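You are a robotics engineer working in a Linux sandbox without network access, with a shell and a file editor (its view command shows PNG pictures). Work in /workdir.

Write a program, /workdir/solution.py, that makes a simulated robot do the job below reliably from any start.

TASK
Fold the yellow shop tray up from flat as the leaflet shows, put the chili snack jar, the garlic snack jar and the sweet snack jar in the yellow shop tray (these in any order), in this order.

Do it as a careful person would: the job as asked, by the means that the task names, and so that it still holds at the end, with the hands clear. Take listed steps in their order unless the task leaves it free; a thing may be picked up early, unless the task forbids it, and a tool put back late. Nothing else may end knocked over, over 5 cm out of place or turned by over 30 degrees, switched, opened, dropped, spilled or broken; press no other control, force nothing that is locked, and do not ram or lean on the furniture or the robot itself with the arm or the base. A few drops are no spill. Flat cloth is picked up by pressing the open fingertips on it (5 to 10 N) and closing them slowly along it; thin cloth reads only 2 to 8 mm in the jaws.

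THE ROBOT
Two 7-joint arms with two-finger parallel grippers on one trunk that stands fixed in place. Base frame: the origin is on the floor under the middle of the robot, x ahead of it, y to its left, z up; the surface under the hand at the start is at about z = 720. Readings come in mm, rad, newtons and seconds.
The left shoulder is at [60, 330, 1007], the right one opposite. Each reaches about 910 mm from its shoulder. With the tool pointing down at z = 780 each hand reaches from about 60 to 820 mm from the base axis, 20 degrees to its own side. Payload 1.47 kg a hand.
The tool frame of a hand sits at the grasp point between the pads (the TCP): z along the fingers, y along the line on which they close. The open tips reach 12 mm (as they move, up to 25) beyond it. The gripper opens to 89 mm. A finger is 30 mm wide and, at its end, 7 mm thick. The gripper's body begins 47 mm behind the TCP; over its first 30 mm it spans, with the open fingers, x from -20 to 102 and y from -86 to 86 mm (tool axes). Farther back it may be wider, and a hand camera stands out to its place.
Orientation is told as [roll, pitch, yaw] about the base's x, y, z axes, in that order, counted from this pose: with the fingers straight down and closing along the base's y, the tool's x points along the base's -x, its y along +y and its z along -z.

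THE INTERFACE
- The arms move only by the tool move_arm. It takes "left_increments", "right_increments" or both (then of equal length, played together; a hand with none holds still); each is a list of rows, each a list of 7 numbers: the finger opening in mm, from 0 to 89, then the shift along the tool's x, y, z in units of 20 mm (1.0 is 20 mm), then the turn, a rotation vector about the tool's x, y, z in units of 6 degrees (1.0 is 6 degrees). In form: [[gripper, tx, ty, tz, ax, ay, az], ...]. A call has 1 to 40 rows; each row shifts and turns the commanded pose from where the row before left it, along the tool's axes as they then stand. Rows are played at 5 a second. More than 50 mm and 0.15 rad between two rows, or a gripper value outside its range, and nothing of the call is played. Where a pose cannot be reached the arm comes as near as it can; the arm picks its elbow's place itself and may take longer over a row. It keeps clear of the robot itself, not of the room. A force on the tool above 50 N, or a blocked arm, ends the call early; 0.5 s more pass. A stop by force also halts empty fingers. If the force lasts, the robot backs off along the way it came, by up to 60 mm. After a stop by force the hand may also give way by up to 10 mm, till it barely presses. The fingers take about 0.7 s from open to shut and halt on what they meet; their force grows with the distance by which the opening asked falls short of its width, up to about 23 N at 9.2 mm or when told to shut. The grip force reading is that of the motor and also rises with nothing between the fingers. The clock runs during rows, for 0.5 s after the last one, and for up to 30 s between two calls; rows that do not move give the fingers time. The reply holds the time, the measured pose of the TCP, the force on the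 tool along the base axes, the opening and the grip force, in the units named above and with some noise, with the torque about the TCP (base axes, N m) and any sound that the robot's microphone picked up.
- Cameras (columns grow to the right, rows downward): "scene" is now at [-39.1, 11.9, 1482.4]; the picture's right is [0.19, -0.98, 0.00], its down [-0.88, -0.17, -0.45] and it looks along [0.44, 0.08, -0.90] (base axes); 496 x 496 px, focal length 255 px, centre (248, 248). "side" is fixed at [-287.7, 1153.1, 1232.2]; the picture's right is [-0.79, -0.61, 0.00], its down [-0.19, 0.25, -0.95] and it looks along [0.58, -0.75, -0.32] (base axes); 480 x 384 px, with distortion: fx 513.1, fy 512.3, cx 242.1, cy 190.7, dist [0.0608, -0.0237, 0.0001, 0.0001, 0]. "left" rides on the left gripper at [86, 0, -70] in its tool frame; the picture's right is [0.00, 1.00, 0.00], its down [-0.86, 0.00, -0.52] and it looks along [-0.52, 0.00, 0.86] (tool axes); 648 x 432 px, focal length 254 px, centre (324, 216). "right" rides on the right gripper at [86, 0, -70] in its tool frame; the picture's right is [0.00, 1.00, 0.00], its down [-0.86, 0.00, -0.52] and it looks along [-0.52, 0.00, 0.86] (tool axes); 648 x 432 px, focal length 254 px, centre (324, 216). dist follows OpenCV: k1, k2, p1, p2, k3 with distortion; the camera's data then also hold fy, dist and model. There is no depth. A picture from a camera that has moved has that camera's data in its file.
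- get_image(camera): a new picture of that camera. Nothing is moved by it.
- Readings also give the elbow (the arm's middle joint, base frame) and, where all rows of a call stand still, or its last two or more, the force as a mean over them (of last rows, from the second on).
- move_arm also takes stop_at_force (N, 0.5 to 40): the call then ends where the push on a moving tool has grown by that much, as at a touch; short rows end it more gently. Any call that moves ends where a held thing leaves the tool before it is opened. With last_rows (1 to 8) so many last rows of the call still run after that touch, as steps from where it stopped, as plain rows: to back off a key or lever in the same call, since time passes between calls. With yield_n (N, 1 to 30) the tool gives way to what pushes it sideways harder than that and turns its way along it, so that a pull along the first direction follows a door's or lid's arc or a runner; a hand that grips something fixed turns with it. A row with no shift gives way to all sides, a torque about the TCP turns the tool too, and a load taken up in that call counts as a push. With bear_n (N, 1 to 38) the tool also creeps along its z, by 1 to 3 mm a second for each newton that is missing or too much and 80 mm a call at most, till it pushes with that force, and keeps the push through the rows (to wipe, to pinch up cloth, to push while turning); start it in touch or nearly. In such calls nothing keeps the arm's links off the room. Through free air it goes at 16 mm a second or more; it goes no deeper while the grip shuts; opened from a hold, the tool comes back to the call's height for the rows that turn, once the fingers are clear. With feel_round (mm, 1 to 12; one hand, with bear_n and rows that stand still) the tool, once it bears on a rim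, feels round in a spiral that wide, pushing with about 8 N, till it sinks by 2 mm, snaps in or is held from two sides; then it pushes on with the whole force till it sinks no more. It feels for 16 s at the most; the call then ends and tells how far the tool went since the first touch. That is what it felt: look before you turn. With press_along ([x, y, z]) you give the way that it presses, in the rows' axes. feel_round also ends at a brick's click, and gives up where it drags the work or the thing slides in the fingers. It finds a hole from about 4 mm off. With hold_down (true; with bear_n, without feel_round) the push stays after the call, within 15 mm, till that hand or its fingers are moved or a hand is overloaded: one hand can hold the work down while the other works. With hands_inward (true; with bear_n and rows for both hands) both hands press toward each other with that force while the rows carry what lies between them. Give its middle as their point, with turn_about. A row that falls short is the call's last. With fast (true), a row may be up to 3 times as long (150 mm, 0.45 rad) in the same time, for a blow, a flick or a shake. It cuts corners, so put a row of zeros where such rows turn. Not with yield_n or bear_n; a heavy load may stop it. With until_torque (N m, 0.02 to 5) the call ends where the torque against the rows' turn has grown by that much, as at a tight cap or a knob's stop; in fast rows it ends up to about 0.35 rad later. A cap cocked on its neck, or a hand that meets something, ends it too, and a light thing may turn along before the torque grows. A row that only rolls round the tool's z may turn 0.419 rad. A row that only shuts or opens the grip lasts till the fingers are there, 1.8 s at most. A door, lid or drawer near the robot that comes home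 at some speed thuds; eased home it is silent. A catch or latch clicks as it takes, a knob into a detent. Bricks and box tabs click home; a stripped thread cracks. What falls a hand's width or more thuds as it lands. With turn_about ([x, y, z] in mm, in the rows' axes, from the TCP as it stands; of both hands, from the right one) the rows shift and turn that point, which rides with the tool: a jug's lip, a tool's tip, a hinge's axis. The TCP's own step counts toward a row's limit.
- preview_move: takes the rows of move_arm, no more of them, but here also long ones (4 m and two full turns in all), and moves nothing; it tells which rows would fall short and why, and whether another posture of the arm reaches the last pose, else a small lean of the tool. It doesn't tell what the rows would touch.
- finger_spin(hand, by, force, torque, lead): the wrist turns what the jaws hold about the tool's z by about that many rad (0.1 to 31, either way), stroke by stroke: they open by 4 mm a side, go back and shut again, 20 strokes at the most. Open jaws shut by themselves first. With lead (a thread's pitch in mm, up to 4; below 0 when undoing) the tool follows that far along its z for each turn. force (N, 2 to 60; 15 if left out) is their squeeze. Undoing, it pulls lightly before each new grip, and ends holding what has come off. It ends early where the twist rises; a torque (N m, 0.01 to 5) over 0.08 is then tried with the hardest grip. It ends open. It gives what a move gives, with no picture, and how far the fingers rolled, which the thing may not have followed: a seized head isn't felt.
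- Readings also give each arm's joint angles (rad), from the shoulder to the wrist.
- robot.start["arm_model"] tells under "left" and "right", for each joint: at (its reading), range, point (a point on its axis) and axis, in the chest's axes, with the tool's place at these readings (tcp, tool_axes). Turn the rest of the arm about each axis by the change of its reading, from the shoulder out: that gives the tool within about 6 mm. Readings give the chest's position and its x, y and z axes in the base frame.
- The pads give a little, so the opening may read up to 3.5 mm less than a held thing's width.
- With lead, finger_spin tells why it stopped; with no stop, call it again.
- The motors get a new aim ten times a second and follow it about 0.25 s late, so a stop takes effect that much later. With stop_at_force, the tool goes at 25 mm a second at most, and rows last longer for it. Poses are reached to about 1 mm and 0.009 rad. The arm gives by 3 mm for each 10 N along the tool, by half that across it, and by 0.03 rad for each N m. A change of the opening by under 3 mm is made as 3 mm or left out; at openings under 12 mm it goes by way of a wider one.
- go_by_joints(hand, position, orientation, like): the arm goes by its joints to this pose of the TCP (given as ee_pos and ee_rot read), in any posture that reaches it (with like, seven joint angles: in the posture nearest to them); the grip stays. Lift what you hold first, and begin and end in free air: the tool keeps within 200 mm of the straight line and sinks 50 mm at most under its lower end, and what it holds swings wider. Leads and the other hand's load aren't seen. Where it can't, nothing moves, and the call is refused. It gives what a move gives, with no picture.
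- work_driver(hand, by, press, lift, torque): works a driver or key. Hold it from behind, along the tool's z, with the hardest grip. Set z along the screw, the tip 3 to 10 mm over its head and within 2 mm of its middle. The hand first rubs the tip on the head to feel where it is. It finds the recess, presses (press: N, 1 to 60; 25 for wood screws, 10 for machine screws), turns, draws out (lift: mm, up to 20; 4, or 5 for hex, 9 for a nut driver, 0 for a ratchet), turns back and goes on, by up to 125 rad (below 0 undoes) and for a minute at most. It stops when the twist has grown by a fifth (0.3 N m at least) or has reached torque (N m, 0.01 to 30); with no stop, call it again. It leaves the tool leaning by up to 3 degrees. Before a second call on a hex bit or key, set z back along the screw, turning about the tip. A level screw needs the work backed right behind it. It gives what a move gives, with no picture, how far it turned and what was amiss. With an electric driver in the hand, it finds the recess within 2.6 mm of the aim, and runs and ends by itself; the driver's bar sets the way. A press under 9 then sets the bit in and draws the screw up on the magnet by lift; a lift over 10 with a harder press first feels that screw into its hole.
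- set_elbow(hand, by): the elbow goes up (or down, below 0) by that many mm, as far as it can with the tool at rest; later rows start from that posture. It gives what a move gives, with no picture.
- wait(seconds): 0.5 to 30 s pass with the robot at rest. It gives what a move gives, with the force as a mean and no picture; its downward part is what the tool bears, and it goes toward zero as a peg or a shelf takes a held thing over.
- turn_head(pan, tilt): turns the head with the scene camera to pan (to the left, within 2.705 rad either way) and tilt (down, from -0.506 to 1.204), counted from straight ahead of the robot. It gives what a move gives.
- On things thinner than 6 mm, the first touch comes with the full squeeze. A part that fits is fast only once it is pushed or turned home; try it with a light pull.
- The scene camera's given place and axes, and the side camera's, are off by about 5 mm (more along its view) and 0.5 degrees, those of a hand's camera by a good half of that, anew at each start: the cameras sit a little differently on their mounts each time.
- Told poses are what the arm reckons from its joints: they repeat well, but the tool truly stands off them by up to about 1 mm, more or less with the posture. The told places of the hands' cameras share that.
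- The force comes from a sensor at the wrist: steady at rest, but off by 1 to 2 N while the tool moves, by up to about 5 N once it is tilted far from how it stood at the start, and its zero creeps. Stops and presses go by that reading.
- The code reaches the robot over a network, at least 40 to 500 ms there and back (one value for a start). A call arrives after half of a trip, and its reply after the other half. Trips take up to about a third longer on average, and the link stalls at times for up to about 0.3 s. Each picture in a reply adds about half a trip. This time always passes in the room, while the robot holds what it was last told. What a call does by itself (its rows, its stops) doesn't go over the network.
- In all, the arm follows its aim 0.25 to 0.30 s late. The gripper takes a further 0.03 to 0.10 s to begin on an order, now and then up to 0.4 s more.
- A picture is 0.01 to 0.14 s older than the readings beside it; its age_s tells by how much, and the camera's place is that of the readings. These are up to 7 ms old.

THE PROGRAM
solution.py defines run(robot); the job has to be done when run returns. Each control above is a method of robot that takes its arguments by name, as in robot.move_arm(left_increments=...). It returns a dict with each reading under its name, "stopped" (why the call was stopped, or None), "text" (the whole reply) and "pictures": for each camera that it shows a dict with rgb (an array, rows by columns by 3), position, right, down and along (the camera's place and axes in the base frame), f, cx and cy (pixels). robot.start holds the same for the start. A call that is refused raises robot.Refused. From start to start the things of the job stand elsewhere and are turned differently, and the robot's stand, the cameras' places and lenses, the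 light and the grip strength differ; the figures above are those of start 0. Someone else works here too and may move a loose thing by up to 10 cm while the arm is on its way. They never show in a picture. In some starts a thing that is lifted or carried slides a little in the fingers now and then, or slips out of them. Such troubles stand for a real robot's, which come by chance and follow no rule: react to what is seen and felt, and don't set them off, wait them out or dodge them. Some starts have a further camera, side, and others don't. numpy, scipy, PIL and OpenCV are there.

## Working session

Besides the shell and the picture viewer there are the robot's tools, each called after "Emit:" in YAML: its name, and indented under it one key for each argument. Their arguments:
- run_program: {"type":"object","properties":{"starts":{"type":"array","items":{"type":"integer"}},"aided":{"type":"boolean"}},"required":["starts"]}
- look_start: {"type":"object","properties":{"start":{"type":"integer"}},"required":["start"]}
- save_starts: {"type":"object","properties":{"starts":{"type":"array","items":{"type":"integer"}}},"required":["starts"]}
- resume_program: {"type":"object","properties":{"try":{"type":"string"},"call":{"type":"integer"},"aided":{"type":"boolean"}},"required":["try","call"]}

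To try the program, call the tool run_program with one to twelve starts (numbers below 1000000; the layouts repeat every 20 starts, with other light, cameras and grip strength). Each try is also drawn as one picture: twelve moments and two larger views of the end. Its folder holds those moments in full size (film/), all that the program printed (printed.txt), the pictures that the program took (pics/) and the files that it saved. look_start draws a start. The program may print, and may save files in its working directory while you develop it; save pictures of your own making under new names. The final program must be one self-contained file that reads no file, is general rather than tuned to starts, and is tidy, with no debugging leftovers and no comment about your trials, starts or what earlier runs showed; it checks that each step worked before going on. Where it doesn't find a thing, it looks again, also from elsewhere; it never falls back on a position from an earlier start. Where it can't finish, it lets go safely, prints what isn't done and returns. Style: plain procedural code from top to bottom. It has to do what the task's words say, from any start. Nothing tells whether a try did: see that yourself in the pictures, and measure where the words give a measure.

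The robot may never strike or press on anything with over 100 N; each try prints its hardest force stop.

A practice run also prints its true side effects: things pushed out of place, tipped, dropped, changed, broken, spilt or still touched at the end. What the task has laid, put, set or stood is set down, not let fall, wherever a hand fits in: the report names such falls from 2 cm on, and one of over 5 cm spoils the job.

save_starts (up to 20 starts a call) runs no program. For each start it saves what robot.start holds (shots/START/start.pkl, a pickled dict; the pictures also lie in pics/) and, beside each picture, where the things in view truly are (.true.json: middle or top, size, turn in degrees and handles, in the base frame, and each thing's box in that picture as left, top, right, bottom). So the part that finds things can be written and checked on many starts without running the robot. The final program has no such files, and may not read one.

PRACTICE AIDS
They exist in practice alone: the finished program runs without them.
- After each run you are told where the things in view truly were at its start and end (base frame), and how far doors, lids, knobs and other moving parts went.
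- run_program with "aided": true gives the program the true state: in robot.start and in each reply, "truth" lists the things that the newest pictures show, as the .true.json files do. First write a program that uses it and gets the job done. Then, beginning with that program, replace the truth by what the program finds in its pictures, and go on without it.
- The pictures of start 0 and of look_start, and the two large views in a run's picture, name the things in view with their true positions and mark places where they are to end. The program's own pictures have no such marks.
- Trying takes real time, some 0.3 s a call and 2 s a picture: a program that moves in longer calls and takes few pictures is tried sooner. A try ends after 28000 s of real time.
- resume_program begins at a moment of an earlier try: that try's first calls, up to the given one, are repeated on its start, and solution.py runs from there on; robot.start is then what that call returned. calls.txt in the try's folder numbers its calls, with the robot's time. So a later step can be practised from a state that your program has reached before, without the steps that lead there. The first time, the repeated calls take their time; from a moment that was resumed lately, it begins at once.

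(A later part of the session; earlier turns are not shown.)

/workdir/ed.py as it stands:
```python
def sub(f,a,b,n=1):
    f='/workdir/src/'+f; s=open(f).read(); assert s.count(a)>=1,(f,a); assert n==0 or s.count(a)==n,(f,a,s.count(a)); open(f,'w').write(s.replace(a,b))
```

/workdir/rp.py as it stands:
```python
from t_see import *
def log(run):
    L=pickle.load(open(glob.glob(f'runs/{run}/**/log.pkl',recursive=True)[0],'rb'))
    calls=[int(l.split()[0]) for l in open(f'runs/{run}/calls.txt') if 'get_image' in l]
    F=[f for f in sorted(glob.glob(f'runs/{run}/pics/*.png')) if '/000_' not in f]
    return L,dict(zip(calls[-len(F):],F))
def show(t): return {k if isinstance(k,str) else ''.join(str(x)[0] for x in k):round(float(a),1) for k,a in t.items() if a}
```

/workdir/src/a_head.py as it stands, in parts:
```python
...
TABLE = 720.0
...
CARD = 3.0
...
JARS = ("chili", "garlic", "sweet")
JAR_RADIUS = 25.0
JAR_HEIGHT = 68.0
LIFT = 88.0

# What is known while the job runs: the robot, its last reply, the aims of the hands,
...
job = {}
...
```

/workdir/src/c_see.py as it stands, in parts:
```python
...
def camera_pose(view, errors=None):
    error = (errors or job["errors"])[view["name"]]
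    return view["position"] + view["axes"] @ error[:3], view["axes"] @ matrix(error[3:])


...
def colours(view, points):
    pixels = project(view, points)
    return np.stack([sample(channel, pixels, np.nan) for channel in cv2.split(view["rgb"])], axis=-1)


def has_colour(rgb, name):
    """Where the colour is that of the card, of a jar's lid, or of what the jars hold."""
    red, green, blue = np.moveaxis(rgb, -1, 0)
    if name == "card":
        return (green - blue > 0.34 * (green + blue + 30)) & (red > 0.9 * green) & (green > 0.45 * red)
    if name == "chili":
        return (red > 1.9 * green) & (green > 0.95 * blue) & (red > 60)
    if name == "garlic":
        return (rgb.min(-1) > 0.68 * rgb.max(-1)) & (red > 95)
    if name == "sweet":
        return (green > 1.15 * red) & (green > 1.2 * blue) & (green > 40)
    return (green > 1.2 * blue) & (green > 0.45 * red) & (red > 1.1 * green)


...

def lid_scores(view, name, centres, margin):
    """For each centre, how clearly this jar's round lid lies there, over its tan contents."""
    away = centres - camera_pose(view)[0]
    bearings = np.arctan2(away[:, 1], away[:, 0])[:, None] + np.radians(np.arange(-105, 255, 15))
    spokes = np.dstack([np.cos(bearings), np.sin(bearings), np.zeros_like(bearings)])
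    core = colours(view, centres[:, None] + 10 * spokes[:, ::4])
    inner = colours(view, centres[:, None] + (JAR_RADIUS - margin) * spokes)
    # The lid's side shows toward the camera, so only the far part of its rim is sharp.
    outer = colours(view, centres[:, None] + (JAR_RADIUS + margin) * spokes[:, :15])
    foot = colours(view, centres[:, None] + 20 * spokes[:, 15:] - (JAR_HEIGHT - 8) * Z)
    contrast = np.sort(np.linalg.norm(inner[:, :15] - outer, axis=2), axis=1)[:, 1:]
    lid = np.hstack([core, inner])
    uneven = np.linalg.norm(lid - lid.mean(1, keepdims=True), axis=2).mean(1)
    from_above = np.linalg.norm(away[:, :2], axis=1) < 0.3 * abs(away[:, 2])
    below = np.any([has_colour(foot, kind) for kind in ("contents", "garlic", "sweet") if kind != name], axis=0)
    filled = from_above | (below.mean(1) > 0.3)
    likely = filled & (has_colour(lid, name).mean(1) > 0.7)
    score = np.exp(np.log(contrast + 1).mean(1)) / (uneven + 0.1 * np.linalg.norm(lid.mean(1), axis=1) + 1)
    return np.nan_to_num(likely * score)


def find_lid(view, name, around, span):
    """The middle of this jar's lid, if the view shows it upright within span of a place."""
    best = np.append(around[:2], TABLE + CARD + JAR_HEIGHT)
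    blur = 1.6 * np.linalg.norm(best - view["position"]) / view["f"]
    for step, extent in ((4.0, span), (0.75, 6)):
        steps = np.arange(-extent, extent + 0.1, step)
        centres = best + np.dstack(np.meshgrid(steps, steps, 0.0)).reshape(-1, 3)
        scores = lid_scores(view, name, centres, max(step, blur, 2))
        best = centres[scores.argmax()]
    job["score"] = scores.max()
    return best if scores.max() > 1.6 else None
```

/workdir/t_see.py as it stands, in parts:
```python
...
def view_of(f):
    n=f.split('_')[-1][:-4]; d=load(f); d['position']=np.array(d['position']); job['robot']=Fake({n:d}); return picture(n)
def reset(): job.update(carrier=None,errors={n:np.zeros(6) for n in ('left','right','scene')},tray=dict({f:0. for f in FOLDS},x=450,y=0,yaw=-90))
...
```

View /workdir/v/a.png

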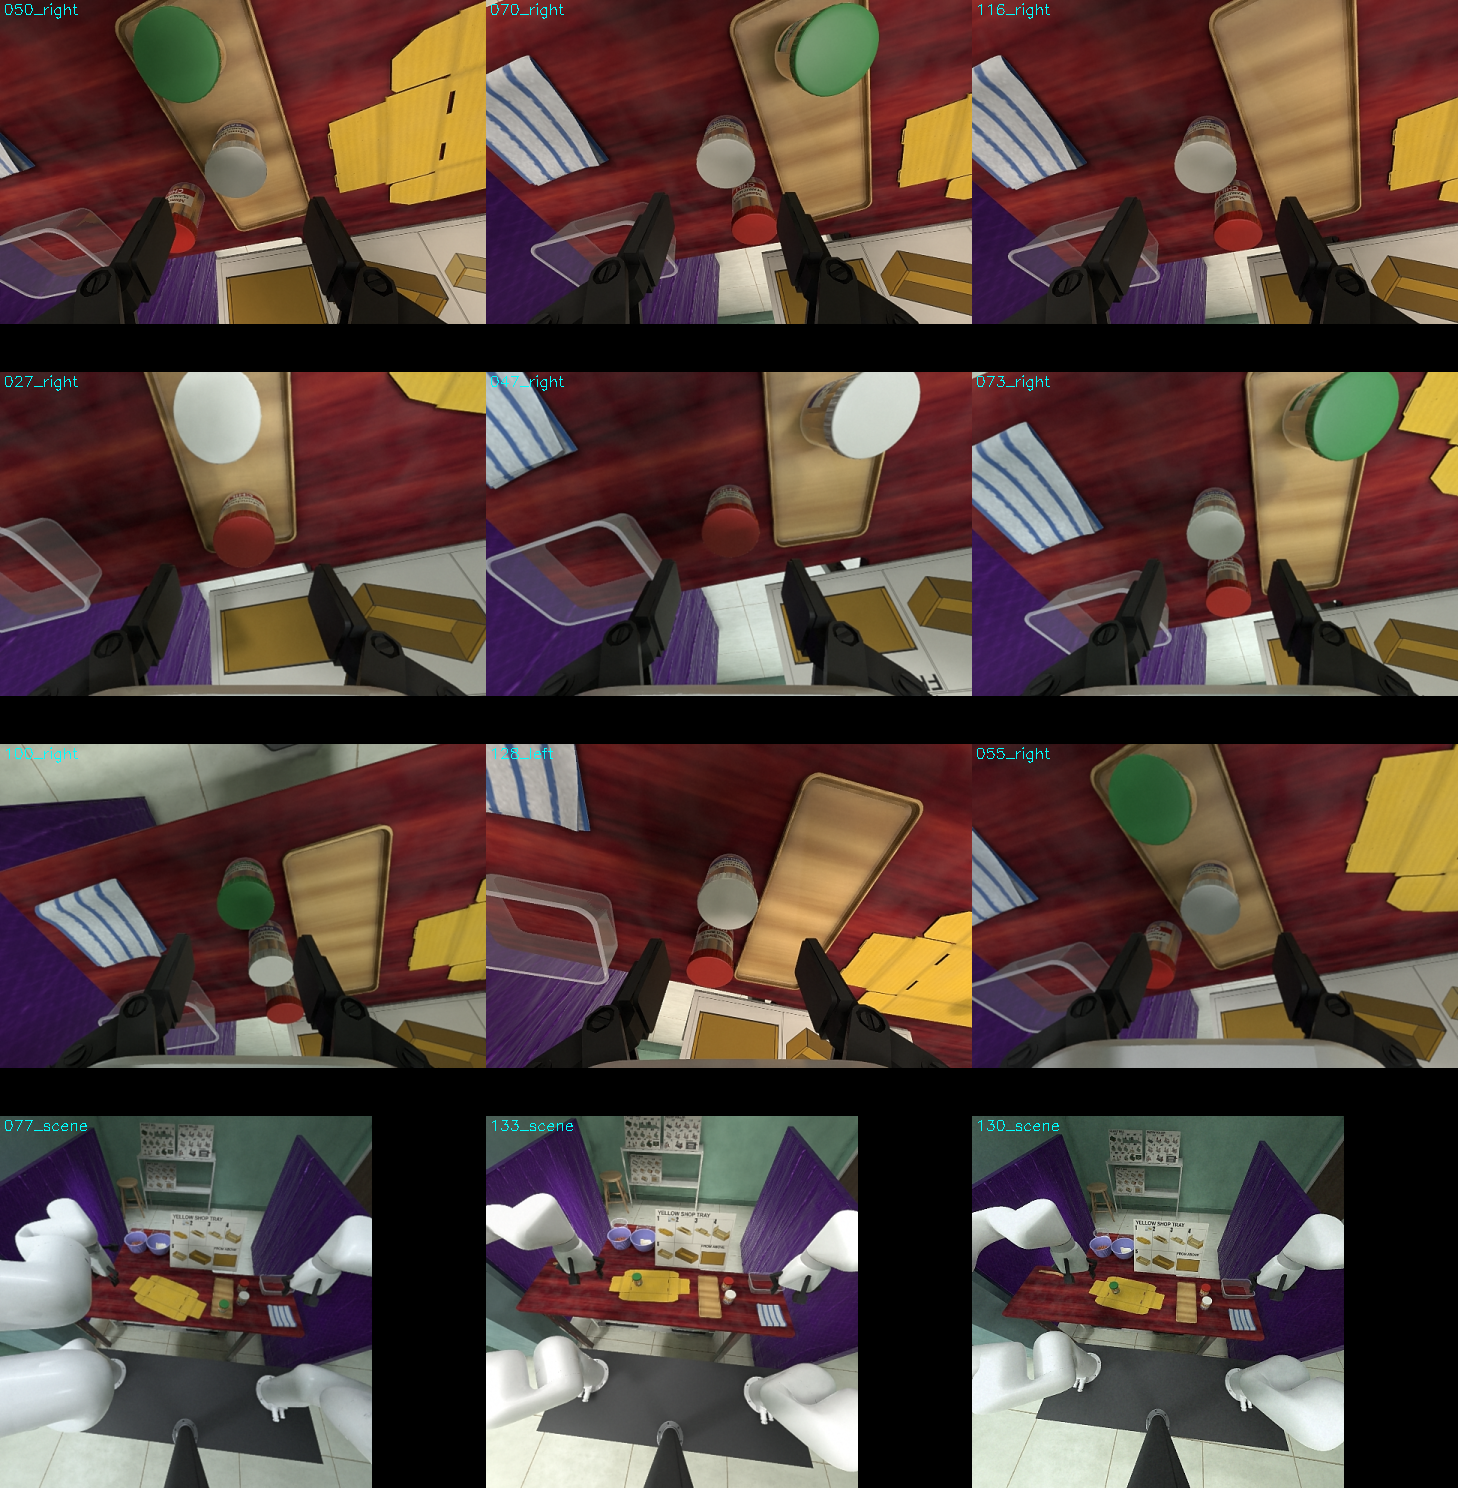

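```bash
cd /workdir && cat > t_lid2.py <<'E'
from rp import *
import os
from multiprocessing import Pool
def items():
    I=[]
    for r in sorted(os.listdir('runs')):
        if r<'039' or not glob.glob(f'runs/{r}/log.pkl'): continue
        L,m=log(r)
        for e in L:
            if e[0]=='lid' and e[7] is not None and e[7][2]>752: I.append((m[e[1]],e[3],e[6],e[7],f'{r}:{e[1]}'))
    return I
def one(it):
    f,name,err,t,tag=it; reset(); job['errors']=err; v=view_of(f); head=v['name']=='scene'
    c=np.array([t[0]+1.7,t[1]-1.3,790.]); span=300 if head else 130
    r=find_lid(v,name,c,span); s=job['score']; b=job['best']; d=np.linalg.norm(b[:2]-t[:2])
    import t_see; real=t_see.lid_scores
    t_see.lid_scores=lambda view,name,centres,margin: real(view,name,centres,margin)*(np.linalg.norm(centres[:,:2]-t[:2],axis=1)>25)
    find_lid(v,name,c,span); t_see.lid_scores=real
    return ('head' if head else 'hand',name,tag,s,d,job['score'],job['best'][:2].round().tolist())
if __name__=='__main__':
    R=Pool(4).map(one,items())
    for cam in ('hand','head'):
        for n in JARS:
            A=[r for r in R if r[:2]==(cam,n)]; ok=[r for r in A if r[4]<(6 if cam=='hand' else 22)]
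            print(cam,n,len(A),'true',np.percentile([r[3] for r in ok],[0,10,50]),'err',np.percentile([r[4] for r in ok],[50,100]),'false',np.percentile([r[5] for r in A],[50,90,100]))
            print('    low',[(r[2],round(r[3],1)) for r in sorted(ok,key=lambda r:r[3])[:2]],'hi',[(r[2],round(r[5],1),r[6]) for r in sorted(A,key=lambda r:-r[5])[:2]],'wrong',[(r[2],round(r[3],1),round(r[4])) for r in A if r not in ok][:6])
E
python3 - <<'E'
s=open('/workdir/src/c_see.py').read()
s=s[:s.index('def lid_scores')]+'''def lid_scores(view, name, centres, margin):
    """For each centre, how clearly this jar's lid lies there: smooth within, sharp at its rim."""
    away = centres - camera_pose(view)[0]
    bearings = np.arctan2(away[:, 1], away[:, 0])[:, None] + np.radians(np.arange(-90, 270, 15))
    spokes = np.dstack([np.cos(bearings), np.sin(bearings), np.zeros_like(bearings)])
    # Toward the camera the lid's side shows, so there its lower rim is the sharp one.
    middles = centres[:, None] - LID_HEIGHT * np.outer(np.arange(24) > 12, Z)
    core, inner, outer = (colours(view, middles + radius * spokes)
                          for radius in JAR_RADIUS + np.array([-3, -1, 1]) * margin)
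    lid = np.hstack([colours(view, centres[:, None] + 8 * spokes[:, ::4]), core[:, :13], inner[:, :13]])
    sharp = np.sort(np.linalg.norm(np.log((inner + 15) / (outer + 15)), axis=2), axis=1)[:, 2:]
    rough = np.linalg.norm(np.log((inner + 15) / (core + 15)), axis=2)[:, :13]
    hue = np.log((lid + 15) / (lid + 15).mean(2, keepdims=True))
    score = np.exp(np.log(sharp + 0.01).mean(1)) / (rough.mean(1) + hue.std(1).sum(1) + 0.06)
    return np.nan_to_num(score * (has_colour(lid, name).mean(1) > 0.7))


def find_lid(view, name, around, span):
    """The middle of this jar's lid, if the view shows it upright within span of a place."""
    best = np.append(around[:2], TABLE + CARD + JAR_HEIGHT)
    blur = 1.6 * np.linalg.norm(best - view["position"]) / view["f"]
    for step, extent in ((3.0, span), (0.75, 6)):
        steps = np.arange(-extent, extent + 0.1, step)
        centres = best + np.dstack(np.meshgrid(steps, steps, 0.0)).reshape(-1, 3)
        scores = lid_scores(view, name, centres, max(step, blur, 2))
        best = centres[scores.argmax()]
    job["score"], job["best"] = scores.max(), best
    return best if scores.max() > 1.6 else None


'''
s=s.replace('''        return (rgb.min(-1) > 0.68 * rgb.max(-1)) & (red > 95)
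    if name == "sweet":
        return (green > 1.15 * red) & (green > 1.2 * blue) & (green > 40)
    return (green > 1.2 * blue) & (green > 0.45 * red) & (red > 1.1 * green)
''','''        return (rgb.min(-1) > 0.68 * rgb.max(-1)) & (red > 70)
    return (green > 1.15 * red) & (green > 1.2 * blue) & (green > 35)
''')
open('/workdir/src/c_see.py','w').write(s)
from ed import sub
sub('a_head.py','JAR_HEIGHT = 68.0\n','JAR_HEIGHT = 68.0\nLID_HEIGHT = 12.0\n')
E
nproc; time python3 t_lid2.py 2>&1 | sed 's/np.float..(\([0-9.]*\))/\1/g'
```

```text
2
hand chili 37 true [2.55 2.83 4.8 ] err [0.99 5.49] false [0.72 1.06 1.25]
    low [('041_start18:100', 2.5), ('041_start10:37', 2.6)] hi [('040_start15:307', 1.2, [349.0, 46.0]), ('040_start15:359', 1.2, [352.0, 40.0])] wrong [('041_start1:124', 2.8, 6), ('041_start18:81', 0.6, 107), ('041_start18:87', 3.6, 6)]
hand garlic 31 true [ 5.72  6.47 11.33] err [1.63 4.78] false [1.97 2.82 3.19]
    low [('041_start13:43', 5.7), ('041_start3:43', 6.0)] hi [('041_start4:109', 3.2, [679.0, 135.0]), ('040_start15:271', 2.9, [302.0, 75.0])] wrong [('041_start1:99', 9.0, 10)]
hand sweet 35 true [2.95 3.91 6.11] err [2.18 5.36] false [0.14 0.22 0.29]
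    low [('041_start18:115', 2.9), ('040_start2:241', 3.2)] hi [('041_start17:90', 0.3, [376.0, -244.0]), ('041_start4:77', 0.3, [376.0, -239.0])] wrong [('041_start5:87', 6.9, 6)]
head chili 58 true [2.24 3.27 3.94] err [ 5.77 18.89] false [2.77 3.4  3.69]
    low [('041_start1:145', 2.2), ('041_start3:41', 2.5)] hi [('041_start13:41', 3.7, [456.0, -36.0]), ('041_start5:20', 3.6, [522.0, -339.0])] wrong [('041_start13:41', 3.7, 251), ('041_start17:41', 2.9, 144), ('041_start4:37', 3.1, 141), ('041_start4:75', 3.2, 140), ('041_start4:137', 2.8, 172)]
head garlic 65 true [ 7.44  9.49 14.94] err [ 3.28 13.85] false [5.16 6.55 7.11]
    low [('041_start4:43', 7.4), ('041_start4:137', 7.8)] hi [('041_start10:4', 7.1, [674.0, -110.0]), ('041_start10:47', 7.1, [662.0, -103.0])] wrong []
head sweet 33 true [2.2  2.33 3.44] err [ 6.53 16.27] false [0.62 1.32 1.8 ]
    low [('041_start1:145', 2.2), ('041_start13:20', 2.2)] hi [('041_start3:79', 1.8, [385.0, -322.0]), ('041_start18:79', 1.4, [284.0, -298.0])] wrong []
real	1m54.808s
user	3m26.308s
sys	0m15.774s
```

```bash
cd /workdir && ls && wc -l src/*.py && cat src/a_head.py src/b_move.py
```

```text
dev
ed.py
ik.py
lay.py
lay2.py
lay3.py
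mos.py
pics
pv.py
rect.py
rp.py
runs
shots
solution.py
src
start0
t_lid.py
t_lid2.py
t_see.py
t_see2.py
tt.py
v
   65 src/a_head.py
  179 src/b_move.py
  305 src/c_see.py
  301 src/d_fold.py
  181 src/e_jars.py
   73 src/z_aid.py
 1104 total
"""Fold the yellow shop tray up from flat, then stand the three snack jars in it.

Places on the tray are written (u, v, w), in mm from the middle of its floor, as seen by one
hand: u runs toward that hand's end of the tray, v a quarter turn left of u, w up from the
table. The blank looks the same from both ends, so each step serves for either hand.
Angles are in degrees.
"""
import re

import cv2
import numpy as np
from scipy.linalg import eigvalsh
from scipy.ndimage import map_coordinates
from scipy.optimize import least_squares
from scipy.spatial.transform import Rotation

X, Y, Z = np.eye(3)
HANDS = ("left", "right")
OTHER = {"left": "right", "right": "left"}
SHOULDER = {"left": np.array([60.0, 330.0]), "right": np.array([60.0, -330.0])}
ELBOW_OUT = {"left": [1.6, -0.6, -1.6, 2.3, -0.75, 1.0, 0.5],
             "right": [0.2, 0.5, 0.8, 1.9, -0.45, 0.95, -2.0]}
DOWN = np.diag([-1.0, 1.0, -1.0])
STILL = (None, None, None, 25)
TABLE = 720.0
REACH = 700.0
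HEAD_POSES = ((0.1, 1.0), (-0.3, 0.95), (0.5, 0.95))

# The flat blank: where its creases run, and the outline of each kind of panel.
CARD = 3.0
WALL_CREASE = 56.5
EAR_CREASE = 105.0
FLAP_CREASES = (108.2, 161.2, 168.0)
FLOOR = np.array([[108.2, -56.5], [108.2, 56.5], [-108.2, 56.5], [-108.2, -56.5]])
SLOT = np.array([[99.0, 18.0], [103.3, 18.0], [103.3, 41.3], [99.0, 41.3]])
WALL = np.array([[105.0, 56.5], [105.0, 109.5], [-105.0, 109.5], [-105.0, 56.5]])
EAR = np.array([[105.0, 59.5], [153, 59.5], [157, 63.5], [157, 92.3], [131.5, 106], [105, 107.5]])
FLAP = (np.array([[108.2, -58.0], [161.2, -58.0], [161.2, 58.0], [108.2, 58.0]]),
        np.array([[161.2, -54.0], [168.0, -54.0], [168.0, 54.0], [161.2, 54.0]]),
        np.array([[168.0, -54.0], [219.0, -51.2], [219.0, 51.2], [168.0, 54.0]]))
TAB = np.array([[219.0, 18.5], [222.0, 20.5], [222.0, 38.5], [219.0, 40.5]])
PLACE = ["x", "y", "yaw"]
FOLDS = ([("wall", hand) for hand in HANDS]
         + [("ear", hand, side) for hand in HANDS for side in (-1, 1)]
         + [("flap", hand, crease) for hand in HANDS for crease in range(3)])

JARS = ("chili", "garlic", "sweet")
JAR_RADIUS = 25.0
JAR_HEIGHT = 68.0
LID_HEIGHT = 12.0
LIFT = 88.0

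# What is known while the job runs: the robot, its last reply, the aims of the hands,
# the errors of the cameras, the tray and the jars.
job = {}


class Trouble(Exception):
    """A step did not work."""


class Slip(Trouble):
    """A jar has left the fingers."""


# ---------------------------------------------------------------- geometry

def unit(vector):
    return np.asarray(vector, float) / np.linalg.norm(vector)


def cos_sin(angle):
    return np.cos(np.radians(angle)), np.sin(np.radians(angle))


def matrix(vector):
    return cv2.Rodrigues(np.radians(vector))[0]


def turn(axis, angle):
    return matrix(unit(axis) * angle)


def turn_between(first, second):
    return np.degrees(Rotation.from_matrix(first.T @ second).as_rotvec())


def camera_toward(direction):
    """Axes of a hand that points down and has its camera on the given side."""
    return np.column_stack([direction, np.cross(-Z, direction), -Z])


def tip_depth(opening):
    """How far the fingertips stand beyond the TCP; they swing on links as they open."""
    return np.sqrt(55.0 ** 2 - (opening / 2 - 9) ** 2) - 30.0


def frame(hand, tray=None):
    """Origin and axes of (u, v, w) for this hand."""
    tray = tray or job["tray"]
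    return np.array([tray["x"], tray["y"], TABLE]), turn(Z, tray["yaw"] + 180 * (hand == "left"))


# ---------------------------------------------------------------- moving
# A way is a list of aims: (TCP, axes, opening, mm a row), with None for what stays as it is.

def aim_for(hand, position, axes, opening, point=(0, 0, 0), step=25):
    """The aim that brings a point of the tool, counted from between its tips, to a position.

    At the end of its reach the hand leans outward.
    """
    outward = position[:2] - SHOULDER[hand]
    lean = np.clip((np.linalg.norm(outward) - REACH) / 4.4, 0, 25)
    axes = turn([outward[1], -outward[0], 0], lean) @ axes
    return position - axes @ np.add(point, tip_depth(opening) * Z), axes, opening, step


def at(hand, place, axes, opening, point=(0, 0, 0), step=25):
    """The same for a place and axes in (u, v, w)."""
    origin, base = frame(hand)
    return aim_for(hand, origin + base @ place, base @ axes, opening, point, step)


def shifted(hand, shift, step=25):
    return job[hand][0] + frame(hand)[1] @ shift, None, None, step


def swing(hand, aim):
    """The way to an aim that turns the hand round the side on which its wrist has room."""
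    lowest = -45 if hand == "left" else -315
    start, axes, _ = job[hand]
    first, last = [(np.degrees(np.arctan2(-a[0, 1], a[1, 1])) - lowest) % 360 + lowest
                   for a in (axes, aim[1])]
    return [(start + (aim[0] - start) * part, turn(Z, (last - first) * part) @ axes) + aim[2:]
            for part in (1 / 3, 2 / 3)] + [aim]


def measured(hand):
    reply = job["reply"]
    axes = Rotation.from_euler("xyz", reply[hand + "_ee_rot"]).as_matrix() @ DOWN
    return np.array(reply[hand + "_ee_pos"], float), axes


def tip(hand, point=(0, 0, 0)):
    """Where a point of the tool, counted from between its tips, is in (u, v, w)."""
    origin, base = frame(hand)
    position, axes = measured(hand)
    return (position + axes @ np.add(point, tip_depth(job[hand][2]) * Z) - origin) @ base


def force(hand):
    return job["reply"][hand + "_ft_force"] @ frame(hand)[1]


def poses_along(hand, way):
    """Cut a way into one pose a row."""
    poses = [job[hand]]
    for aim in way:
        position, axes, _ = poses[-1]
        goal, goal_axes, opening = [old if new is None else new for old, new in zip(poses[-1], aim)]
        twist = turn_between(axes, goal_axes)
        rows = max(1, np.linalg.norm(goal - position) / aim[3], np.linalg.norm(twist) / 7.5)
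        for part in np.linspace(0, 1, int(np.ceil(rows - 1e-6)) + 1)[1:]:
            poses.append((position + (goal - position) * part, axes @ matrix(twist * part), opening))
    return poses


def rows_between(poses):
    return [[float(opening), *((goal - position) @ axes / 20).tolist(),
             *(turn_between(axes, goal_axes) / 6).tolist()]
            for (position, axes, _), (goal, goal_axes, opening) in zip(poses, poses[1:])]


def move_both(ways, **options):
    """Play a way for each hand named. A stop that was not asked for raises Trouble."""
    while ways:
        poses = {hand: poses_along(hand, way) for hand, way in ways.items()}
        count = max(len(track) for track in poses.values())
        poses = {hand: track + track[-1:] * (count - len(track)) for hand, track in poses.items()}
        rows = {hand + "_increments": rows_between(track[:41]) for hand, track in poses.items()}
        reply = job["reply"] = job["robot"].move_arm(**rows, **options)
        job["clicks"] += " ".join(re.findall(r"heard:.*", reply["text"])).count("click")
        stop = reply["stopped"] or ""
        short = re.search(r"out of reach.*?row (\d+).*short by ([\d.]+) mm", reply["text"])
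        played = int(short.group(1)) if short else min(40, count - 1)
        if "left the tool" in stop:
            played = max(1, int(re.search(r"row (\d+)", stop).group(1)) - 1)
        for hand, track in poses.items():
            position, axes, opening = track[played]
            if "as was asked" in stop:
                position = measured(hand)[0]
            elif stop or short:
                position, axes = measured(hand)
            elif "bear_n" in options:
                along = axes @ options.get("press_along", Z)
                position = position + along * ((measured(hand)[0] - position) @ along)
            job[hand] = position, axes, opening
        if job["carrier"] and reply[job["carrier"] + "_width"] < 1.5 * JAR_RADIUS:
            raise Slip("a jar slipped out of the fingers")
        if "as was asked" in stop:
            return
        # Card that springs off a finger is also told as a thing leaving the tool.
        if stop and "left the tool" not in stop:
            raise Trouble(stop)
        if short and float(short.group(2)) > 12:
            raise Trouble("a place is " + short.group(0))
        ways = {hand: [pose + (25,) for pose in track[played + 1:]]
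                for hand, track in poses.items() if played + 1 < count}


def move(hand, way, **options):
    move_both({hand: way}, **options)


def settle(hand):
    """In free air, take the pose that was reached as the aim: a press leaves the two apart."""
    job[hand] = measured(hand) + job[hand][2:]


def touch_down(hand, depth, newtons, step=1.0):
    """Lower the hand until it touches; tell whether it did."""
    move(hand, [shifted(hand, -depth * Z, step)], stop_at_force=newtons)
    return bool(job["reply"]["stopped"])


def rise(hand, height):
    """Go straight up until the tips are so high above the table."""
    lift = max(0.0, TABLE + height + tip_depth(job[hand][2]) - job[hand][0][2])
    move(hand, [(job[hand][0] + lift * Z, None, None, 18), STILL])
    settle(hand)


def park(*hands):
    """Take hands up and to their own side, clear of the work and of the head's view."""
    ways = {}
    for hand in hands:
        position = job[hand][0]
        aside = np.array([370, 1.1 * SHOULDER[hand][1], TABLE + 270])
        if np.linalg.norm(aside - position) > 10:
            ways[hand] = [(np.append(position[:2], max(position[2], TABLE + 170)), None, None, 25),
                          (aside, None, None, 30), STILL]
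    move_both(ways)
```

```bash
cd /workdir && cat src/c_see.py
```

```text
# ---------------------------------------------------------------- seeing

def picture(camera):
    """A new picture, with its yellow parts marked, and those that the robot and its load hide."""
    view = dict(job["robot"].get_image(camera=camera)["pictures"][camera], name=camera)
    rgb = cv2.GaussianBlur(view["rgb"].astype(np.float32), (0, 0), 0.6)
    yellow = has_colour(rgb, "card")
    plain = (rgb.min(2) > 0.65 * rgb.max(2) - 12) & ~yellow
    view.update(rgb=rgb, tint=rgb[..., 1] - rgb[..., 2], yellow=np.float32(yellow),
                plain=np.float32(plain), axes=np.column_stack([view["right"], view["down"], view["along"]]))
    if job["carrier"]:
        load = measured(job["carrier"])[0] + [(30 * cos, 30 * sin, height) for height in (20, -68)
                                              for cos, sin in map(cos_sin, range(0, 360, 30))]
        hull = cv2.convexHull(np.int32(project(view, load)))
        cv2.fillConvexPoly(view["yellow"], hull, 0)
        cv2.fillConvexPoly(view["plain"], hull, 1)
    return view


def camera_pose(view, errors=None):
    error = (errors or job["errors"])[view["name"]]
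    return view["position"] + view["axes"] @ error[:3], view["axes"] @ matrix(error[3:])


def project(view, points, errors=None):
    position, axes = camera_pose(view, errors)
    seen = (points - position) @ axes
    centre = np.array([view["cx"], view["cy"]]) - 0.5
    return view["f"] * seen[..., :2] / np.maximum(seen[..., 2:], 5.0) + centre


def sample(image, pixels, outside=0.0):
    return map_coordinates(image, [pixels[..., 1], pixels[..., 0]], order=1, cval=outside)


def colours(view, points):
    pixels = project(view, points)
    return np.stack([sample(channel, pixels, np.nan) for channel in cv2.split(view["rgb"])], axis=-1)


def has_colour(rgb, name):
    """Where the colour is that of the card, of a jar's lid, or of what the jars hold."""
    red, green, blue = np.moveaxis(rgb, -1, 0)
    if name == "card":
        return (green - blue > 0.34 * (green + blue + 30)) & (red > 0.9 * green) & (green > 0.45 * red)
    if name == "chili":
        return (red > 1.9 * green) & (green > 0.95 * blue) & (red > 60)
    if name == "garlic":
        return (rgb.min(-1) > 0.68 * rgb.max(-1)) & (red > 70)
    return (green > 1.15 * red) & (green > 1.2 * blue) & (green > 35)


def hinged(pose, point, axis, angle):
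    origin, axes = pose
    bend = turn(axis, angle)
    return origin + axes @ (point - bend @ point), axes @ bend


def panels(tray):
    """The pose and outline of each panel; the floor and its slots come first."""
    floors = {hand: (frame(hand, tray)[0] + CARD / 2 * Z, frame(hand, tray)[1]) for hand in HANDS}
    parts = {("floor",): (floors["right"], FLOOR)}
    parts.update({("slot", hand, side): (floors[hand], SLOT * [1, side])
                  for hand in HANDS for side in (-1, 1)})
    for hand, pose in floors.items():
        for side, owner in ((-1, hand), (1, OTHER[hand])):
            wall = hinged(pose, side * WALL_CREASE * Y, side * X, tray["wall", owner])
            ear = hinged(wall, EAR_CREASE * X, -Y, tray["ear", hand, side])
            parts["wall", owner] = wall, WALL * [1, side]
            parts["ear", hand, side] = ear, EAR * [1, side]
        for crease, shape in enumerate(FLAP):
            pose = hinged(pose, FLAP_CREASES[crease] * X, -Y, tray["flap", hand, crease])
            parts["flap", hand, crease] = pose, shape
        parts.update({("tab", hand, side): (pose, TAB * [1, side]) for side in (-1, 1)})
    return parts


def faces(view, parts):
    """The corners of that face of each panel which is turned to the camera."""
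    return {name: origin + shape @ axes[:, :2].T
            + axes[:, 2] * CARD / 2 * np.sign((view["position"] - origin) @ axes[:, 2])
            for name, ((origin, axes), shape) in parts.items()}


def silhouette(view, shown):
    mask = np.zeros(view["yellow"].shape, np.uint8)
    for name, corners in shown.items():
        polygon = np.int32(project(view, corners) * 16)
        cv2.fillConvexPoly(mask, polygon, int(name[0] != "slot"), shift=4)
    return mask


def cover(views, tray):
    """How well a tray would cover the yellow in the views and spare the other colours."""
    parts = panels(tray)
    total = 0.0
    for view in views:
        mask = silhouette(view, faces(view, parts))[::3, ::3] > 0
        yellow, plain = view["yellow"][::3, ::3], view["plain"][::3, ::3]
        total += (2 * yellow[mask] + 0.8 * plain[mask] - 1).sum() / (yellow.sum() + 50)
    return total


def corner_pixels(view, parts, errors=None):
    return project(view, np.vstack(list(faces(view, parts).values())), errors)


def outline(view, parts, errors):
    """Points along the tray's outline, as mixes of its corners, and their outward normals."""
    sizes = [len(shape) for _, shape in parts.values()]
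    corners = np.eye(sum(sizes))
    mixes, sides = [], []
    for first, (_, shape) in zip(np.cumsum([0] + sizes), parts.values()):
        for this in range(len(shape)):
            after = (this + 1) % len(shape)
            length = np.linalg.norm(shape[after] - shape[this])
            for part in np.arange(2.5, length - 2, 4) / length:
                sides.append(corners[first + after] - corners[first + this])
                mixes.append(corners[first + this] + part * sides[-1])
    pixels = corner_pixels(view, parts, errors)
    mixes, normals = np.array(mixes), np.array(sides) @ pixels @ [[0, 1], [-1, 0]]
    normals /= np.linalg.norm(normals, axis=1, keepdims=True) + 1e-9
    points = mixes @ corner_pixels(view, parts)
    mask = np.float32(silhouette(view, faces(view, parts)))
    fall = sample(mask, points - 2.5 * normals, np.nan) - sample(mask, points + 2.5 * normals, np.nan)
    keep = np.abs(np.nan_to_num(fall)) > 0.9
    return mixes[keep], normals[keep] * np.sign(fall[keep])[:, None]


def edges_near(view, points, normals, reach):
    """How far out from each point the yellow ends (NaN: nowhere), and which points are hidden."""
    steps = np.arange(-reach - 3, reach + 9.1, 0.5)
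    line = points[:, None] + steps[:, None] * normals[:, None]
    tint, yellow = sample(view["tint"], line), sample(view["yellow"], line)
    plain = sample(view["plain"], line, 1.0)
    ground = 1 - yellow - plain > 0.5
    middle = np.arange(6, len(steps) - 18)
    ends = ((yellow[:, middle - 4] > 0.5) & (yellow[:, middle + 3] < 0.5)
            & np.any([ground[:, middle + out] for out in range(3, 18, 2)], axis=0))
    inside, outside = tint[:, middle - 2], tint[:, middle + 2]
    fall = (inside - outside) / (np.maximum(tint[:, middle - 6], inside).clip(0) + 25)
    strength = ends * fall / (1 + abs(steps[middle]) / reach)
    best = middle[strength.argmax(1)]
    around = best[:, None] + np.arange(-4, 5)
    slope = np.maximum(-np.diff(np.take_along_axis(tint, around, 1)), 1e-6)
    offsets = (slope * (steps[around[:, 1:]] - 0.25)).sum(1) / slope.sum(1)
    offsets[strength.max(1) < 0.06] = np.nan
    return offsets, np.isnan(offsets) & (plain[:, abs(steps) < 6].mean(1) > 0.3)


def fit(views, tray, cameras=()):
    """Fit the tray's outline to the views, and with it the mounting errors of the cameras named.

    Gives the tray, the errors, and the share of the outline that was found where it belongs,
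    counted along the direction in which that share is least.
    """
    free = PLACE + [fold for fold in FOLDS if tray[fold] > 3]
    spread = np.array([30, 30, 10] + [4] * (len(free) - 3) + [3, 3, 5, 0.4, 0.4, 0.4] * len(cameras))
    start = np.concatenate([[tray[key] for key in free]] + [job["errors"][name] for name in cameras])

    def unpack(change):
        values = start + change * spread
        errors = dict(zip(cameras, values[len(free):].reshape(-1, 6)))
        return {**tray, **dict(zip(free, values))}, {**job["errors"], **errors}

    def misfit(change):
        guess, errors = unpack(change)
        parts = panels(guess)
        gaps = np.concatenate([((mixes @ corner_pixels(view, parts, errors) - found) * normals).sum(1)
                               for view, mixes, normals, found in matches])
        return np.append(np.sign(gaps) * np.sqrt(np.log1p((gaps * 6 / reach) ** 2)), weights * change)

    change = np.zeros(len(start))
    for reach in (20, 12, 6, 4, 3):
        guess, errors = unpack(change)
        parts = panels(guess)
        matches, met, due = [], np.zeros((2, 2)), 4 * np.eye(2)
        for view in views:
            mixes, normals = outline(view, parts, errors)
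            points = mixes @ corner_pixels(view, parts, errors)
            offsets, hidden = edges_near(view, points, normals, reach)
            seen = ~np.isnan(offsets)
            found = points + offsets[:, None] * normals
            matches.append((view, mixes[seen], normals[seen], found[seen]))
            met += normals[seen].T @ normals[seen]
            due += normals[~hidden].T @ normals[~hidden]
        # The folds keep their angles until the tray as a whole is in its place.
        weights = np.ones(len(start))
        weights[3:len(free)] = 1 if reach < 10 else 15
        change = least_squares(misfit, change, max_nfev=8).x
    return *unpack(change), eigvalsh(met, due)[0]


def slide_to_cover(views, tray):
    """Shift and turn the tray, in ever smaller steps, to where it covers the yellow best."""
    best = cover(views, tray)
    for step in (32, 16, 8, 4, 2):
        while True:
            trials = [{**tray, key: tray[key] + sign * size} for sign in (-1, 1)
                      for key, size in zip(PLACE, (step, step, step / 2))]
            scores = [cover(views, trial) for trial in trials]
            if max(scores) <= best:
                break
            best, tray = max(scores), trials[int(np.argmax(scores))]
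    return tray


def search_tray(views):
    """Look for the tray all over the part of the table that the hands can reach."""
    trials = [dict(job["tray"], x=x, y=y) for x in range(280, 720, 60) for y in range(-300, 480, 60)]
    trials = sorted(trials, key=lambda trial: -cover(views, trial))[:2] + [job["tray"]]
    trials = [slide_to_cover(views, dict(trial, yaw=trial["yaw"] + twist))
              for trial in trials for twist in (-30, 0, 30)]
    tray = max(trials, key=lambda trial: cover(views, trial))
    return fit(views, tray, [view["name"] for view in views])


def head_picture(pan, tilt):
    job["robot"].turn_head(pan=pan, tilt=tilt)
    job["robot"].wait(seconds=0.5)
    return picture("scene")


def look(*cameras, fold=None):
    """Find the tray anew, and how far a fold stands; tell by how many mm it lay off."""
    before = tray = job["tray"]
    views = job["views"] = [picture(camera) for camera in cameras]
    if fold:
        tray = max(({**tray, fold: angle} for angle in range(0, 112, 4)), key=lambda t: cover(views, t))
    tray, _, share = fit(views, tray)
    for pan, tilt in HEAD_POSES:
        if share < 0.55:
            tray, _, share = search_tray(views + [head_picture(pan, tilt)])
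    if share < 0.45:
        raise Trouble("the tray is not to be seen in the shape it should have")
    job["tray"] = tray
    return np.linalg.norm([(tray[key] - before[key]) * size for key, size in zip(PLACE, (1, 1, 2))])


def hover(ways, *cameras):
    """Go to aims over the tray, given by ways(), until a look shows it where they expect it."""
    for _ in range(5):
        move_both({hand: way + [STILL] for hand, way in ways().items()})
        if look(*cameras) < 6:
            return
    raise Trouble("the tray does not stay in one place")


def ear_angle(view, hand, side):
    """How far an ear is folded in, from its cut top edge: a dark line across the yellow."""
    ear, darkness = ("ear", hand, side), {0: 0.12}
    for angle in range(40, 141, 2):
        (origin, axes), shape = panels({**job["tray"], ear: angle})[ear]
        edge = np.vstack([np.linspace(shape[5], shape[4], 20)[5:], np.linspace(shape[4], shape[3], 20)])
        across = np.arange(-5, 5.1, 0.5)[:, None, None] * axes[:, 2]
        tint = sample(view["tint"], project(view, origin + edge @ axes[:, :2].T + across)).clip(0).mean(1)
        beside = np.minimum(tint[:-14], tint[14:])
        darkness[angle] = max((beside - tint[7:-7]) / (beside + 5))
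    job["score"] = max(darkness.values())
    return max(darkness, key=darkness.get)


def table_front(view):
    """The x at which the colour that lies round the tray ends, on the robot's side."""
    tray = job["tray"]
    xs, ys = np.meshgrid(np.arange(tray["x"], 100, -3), np.arange(-250, 330, 6) + tray["y"], indexing="ij")
    rgb = colours(view, np.dstack([xs, ys, np.full_like(xs, TABLE)]))
    card = has_colour(rgb, "card")
    hue = (rgb + 5) / (rgb + 5).sum(2, keepdims=True)
    table = np.nanmedian(hue[:40][~card[:40]], axis=0)
    share = (card | (np.linalg.norm(hue - table, axis=2) < 0.15)).mean(1)
    beyond = np.flatnonzero(share[35:] < 0.3)
    return xs[35 + beyond[0] if len(beyond) else -1, 0]


def lid_scores(view, name, centres, margin):
    """For each centre, how clearly this jar's lid lies there: smooth within, sharp at its rim."""
    away = centres - camera_pose(view)[0]
    bearings = np.arctan2(away[:, 1], away[:, 0])[:, None] + np.radians(np.arange(-90, 270, 15))
    spokes = np.dstack([np.cos(bearings), np.sin(bearings), np.zeros_like(bearings)])
    # Toward the camera the lid's side shows, so there its lower rim is the sharp one.
    middles = centres[:, None] - LID_HEIGHT * np.outer(np.arange(24) > 12, Z)
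    core, inner, outer = (colours(view, middles + radius * spokes)
                          for radius in JAR_RADIUS + np.array([-3, -1, 1]) * margin)
    lid = np.hstack([colours(view, centres[:, None] + 8 * spokes[:, ::4]), core[:, :13], inner[:, :13]])
    sharp = np.sort(np.linalg.norm(np.log((inner + 15) / (outer + 15)), axis=2), axis=1)[:, 2:]
    rough = np.linalg.norm(np.log((inner + 15) / (core + 15)), axis=2)[:, :13]
    hue = np.log((lid + 15) / (lid + 15).mean(2, keepdims=True))
    score = np.exp(np.log(sharp + 0.01).mean(1)) / (rough.mean(1) + hue.std(1).sum(1) + 0.06)
    return np.nan_to_num(score * (has_colour(lid, name).mean(1) > 0.7))


def find_lid(view, name, around, span):
    """The middle of this jar's lid, if the view shows it upright within span of a place."""
    best = np.append(around[:2], TABLE + CARD + JAR_HEIGHT)
    blur = 1.6 * np.linalg.norm(best - view["position"]) / view["f"]
    for step, extent in ((3.0, span), (0.75, 6)):
        steps = np.arange(-extent, extent + 0.1, step)
        centres = best + np.dstack(np.meshgrid(steps, steps, 0.0)).reshape(-1, 3)
        scores = lid_scores(view, name, centres, max(step, blur, 2))
        best = centres[scores.argmax()]
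    job["score"], job["best"] = scores.max(), best
    return best if scores.max() > 1.6 else None
```

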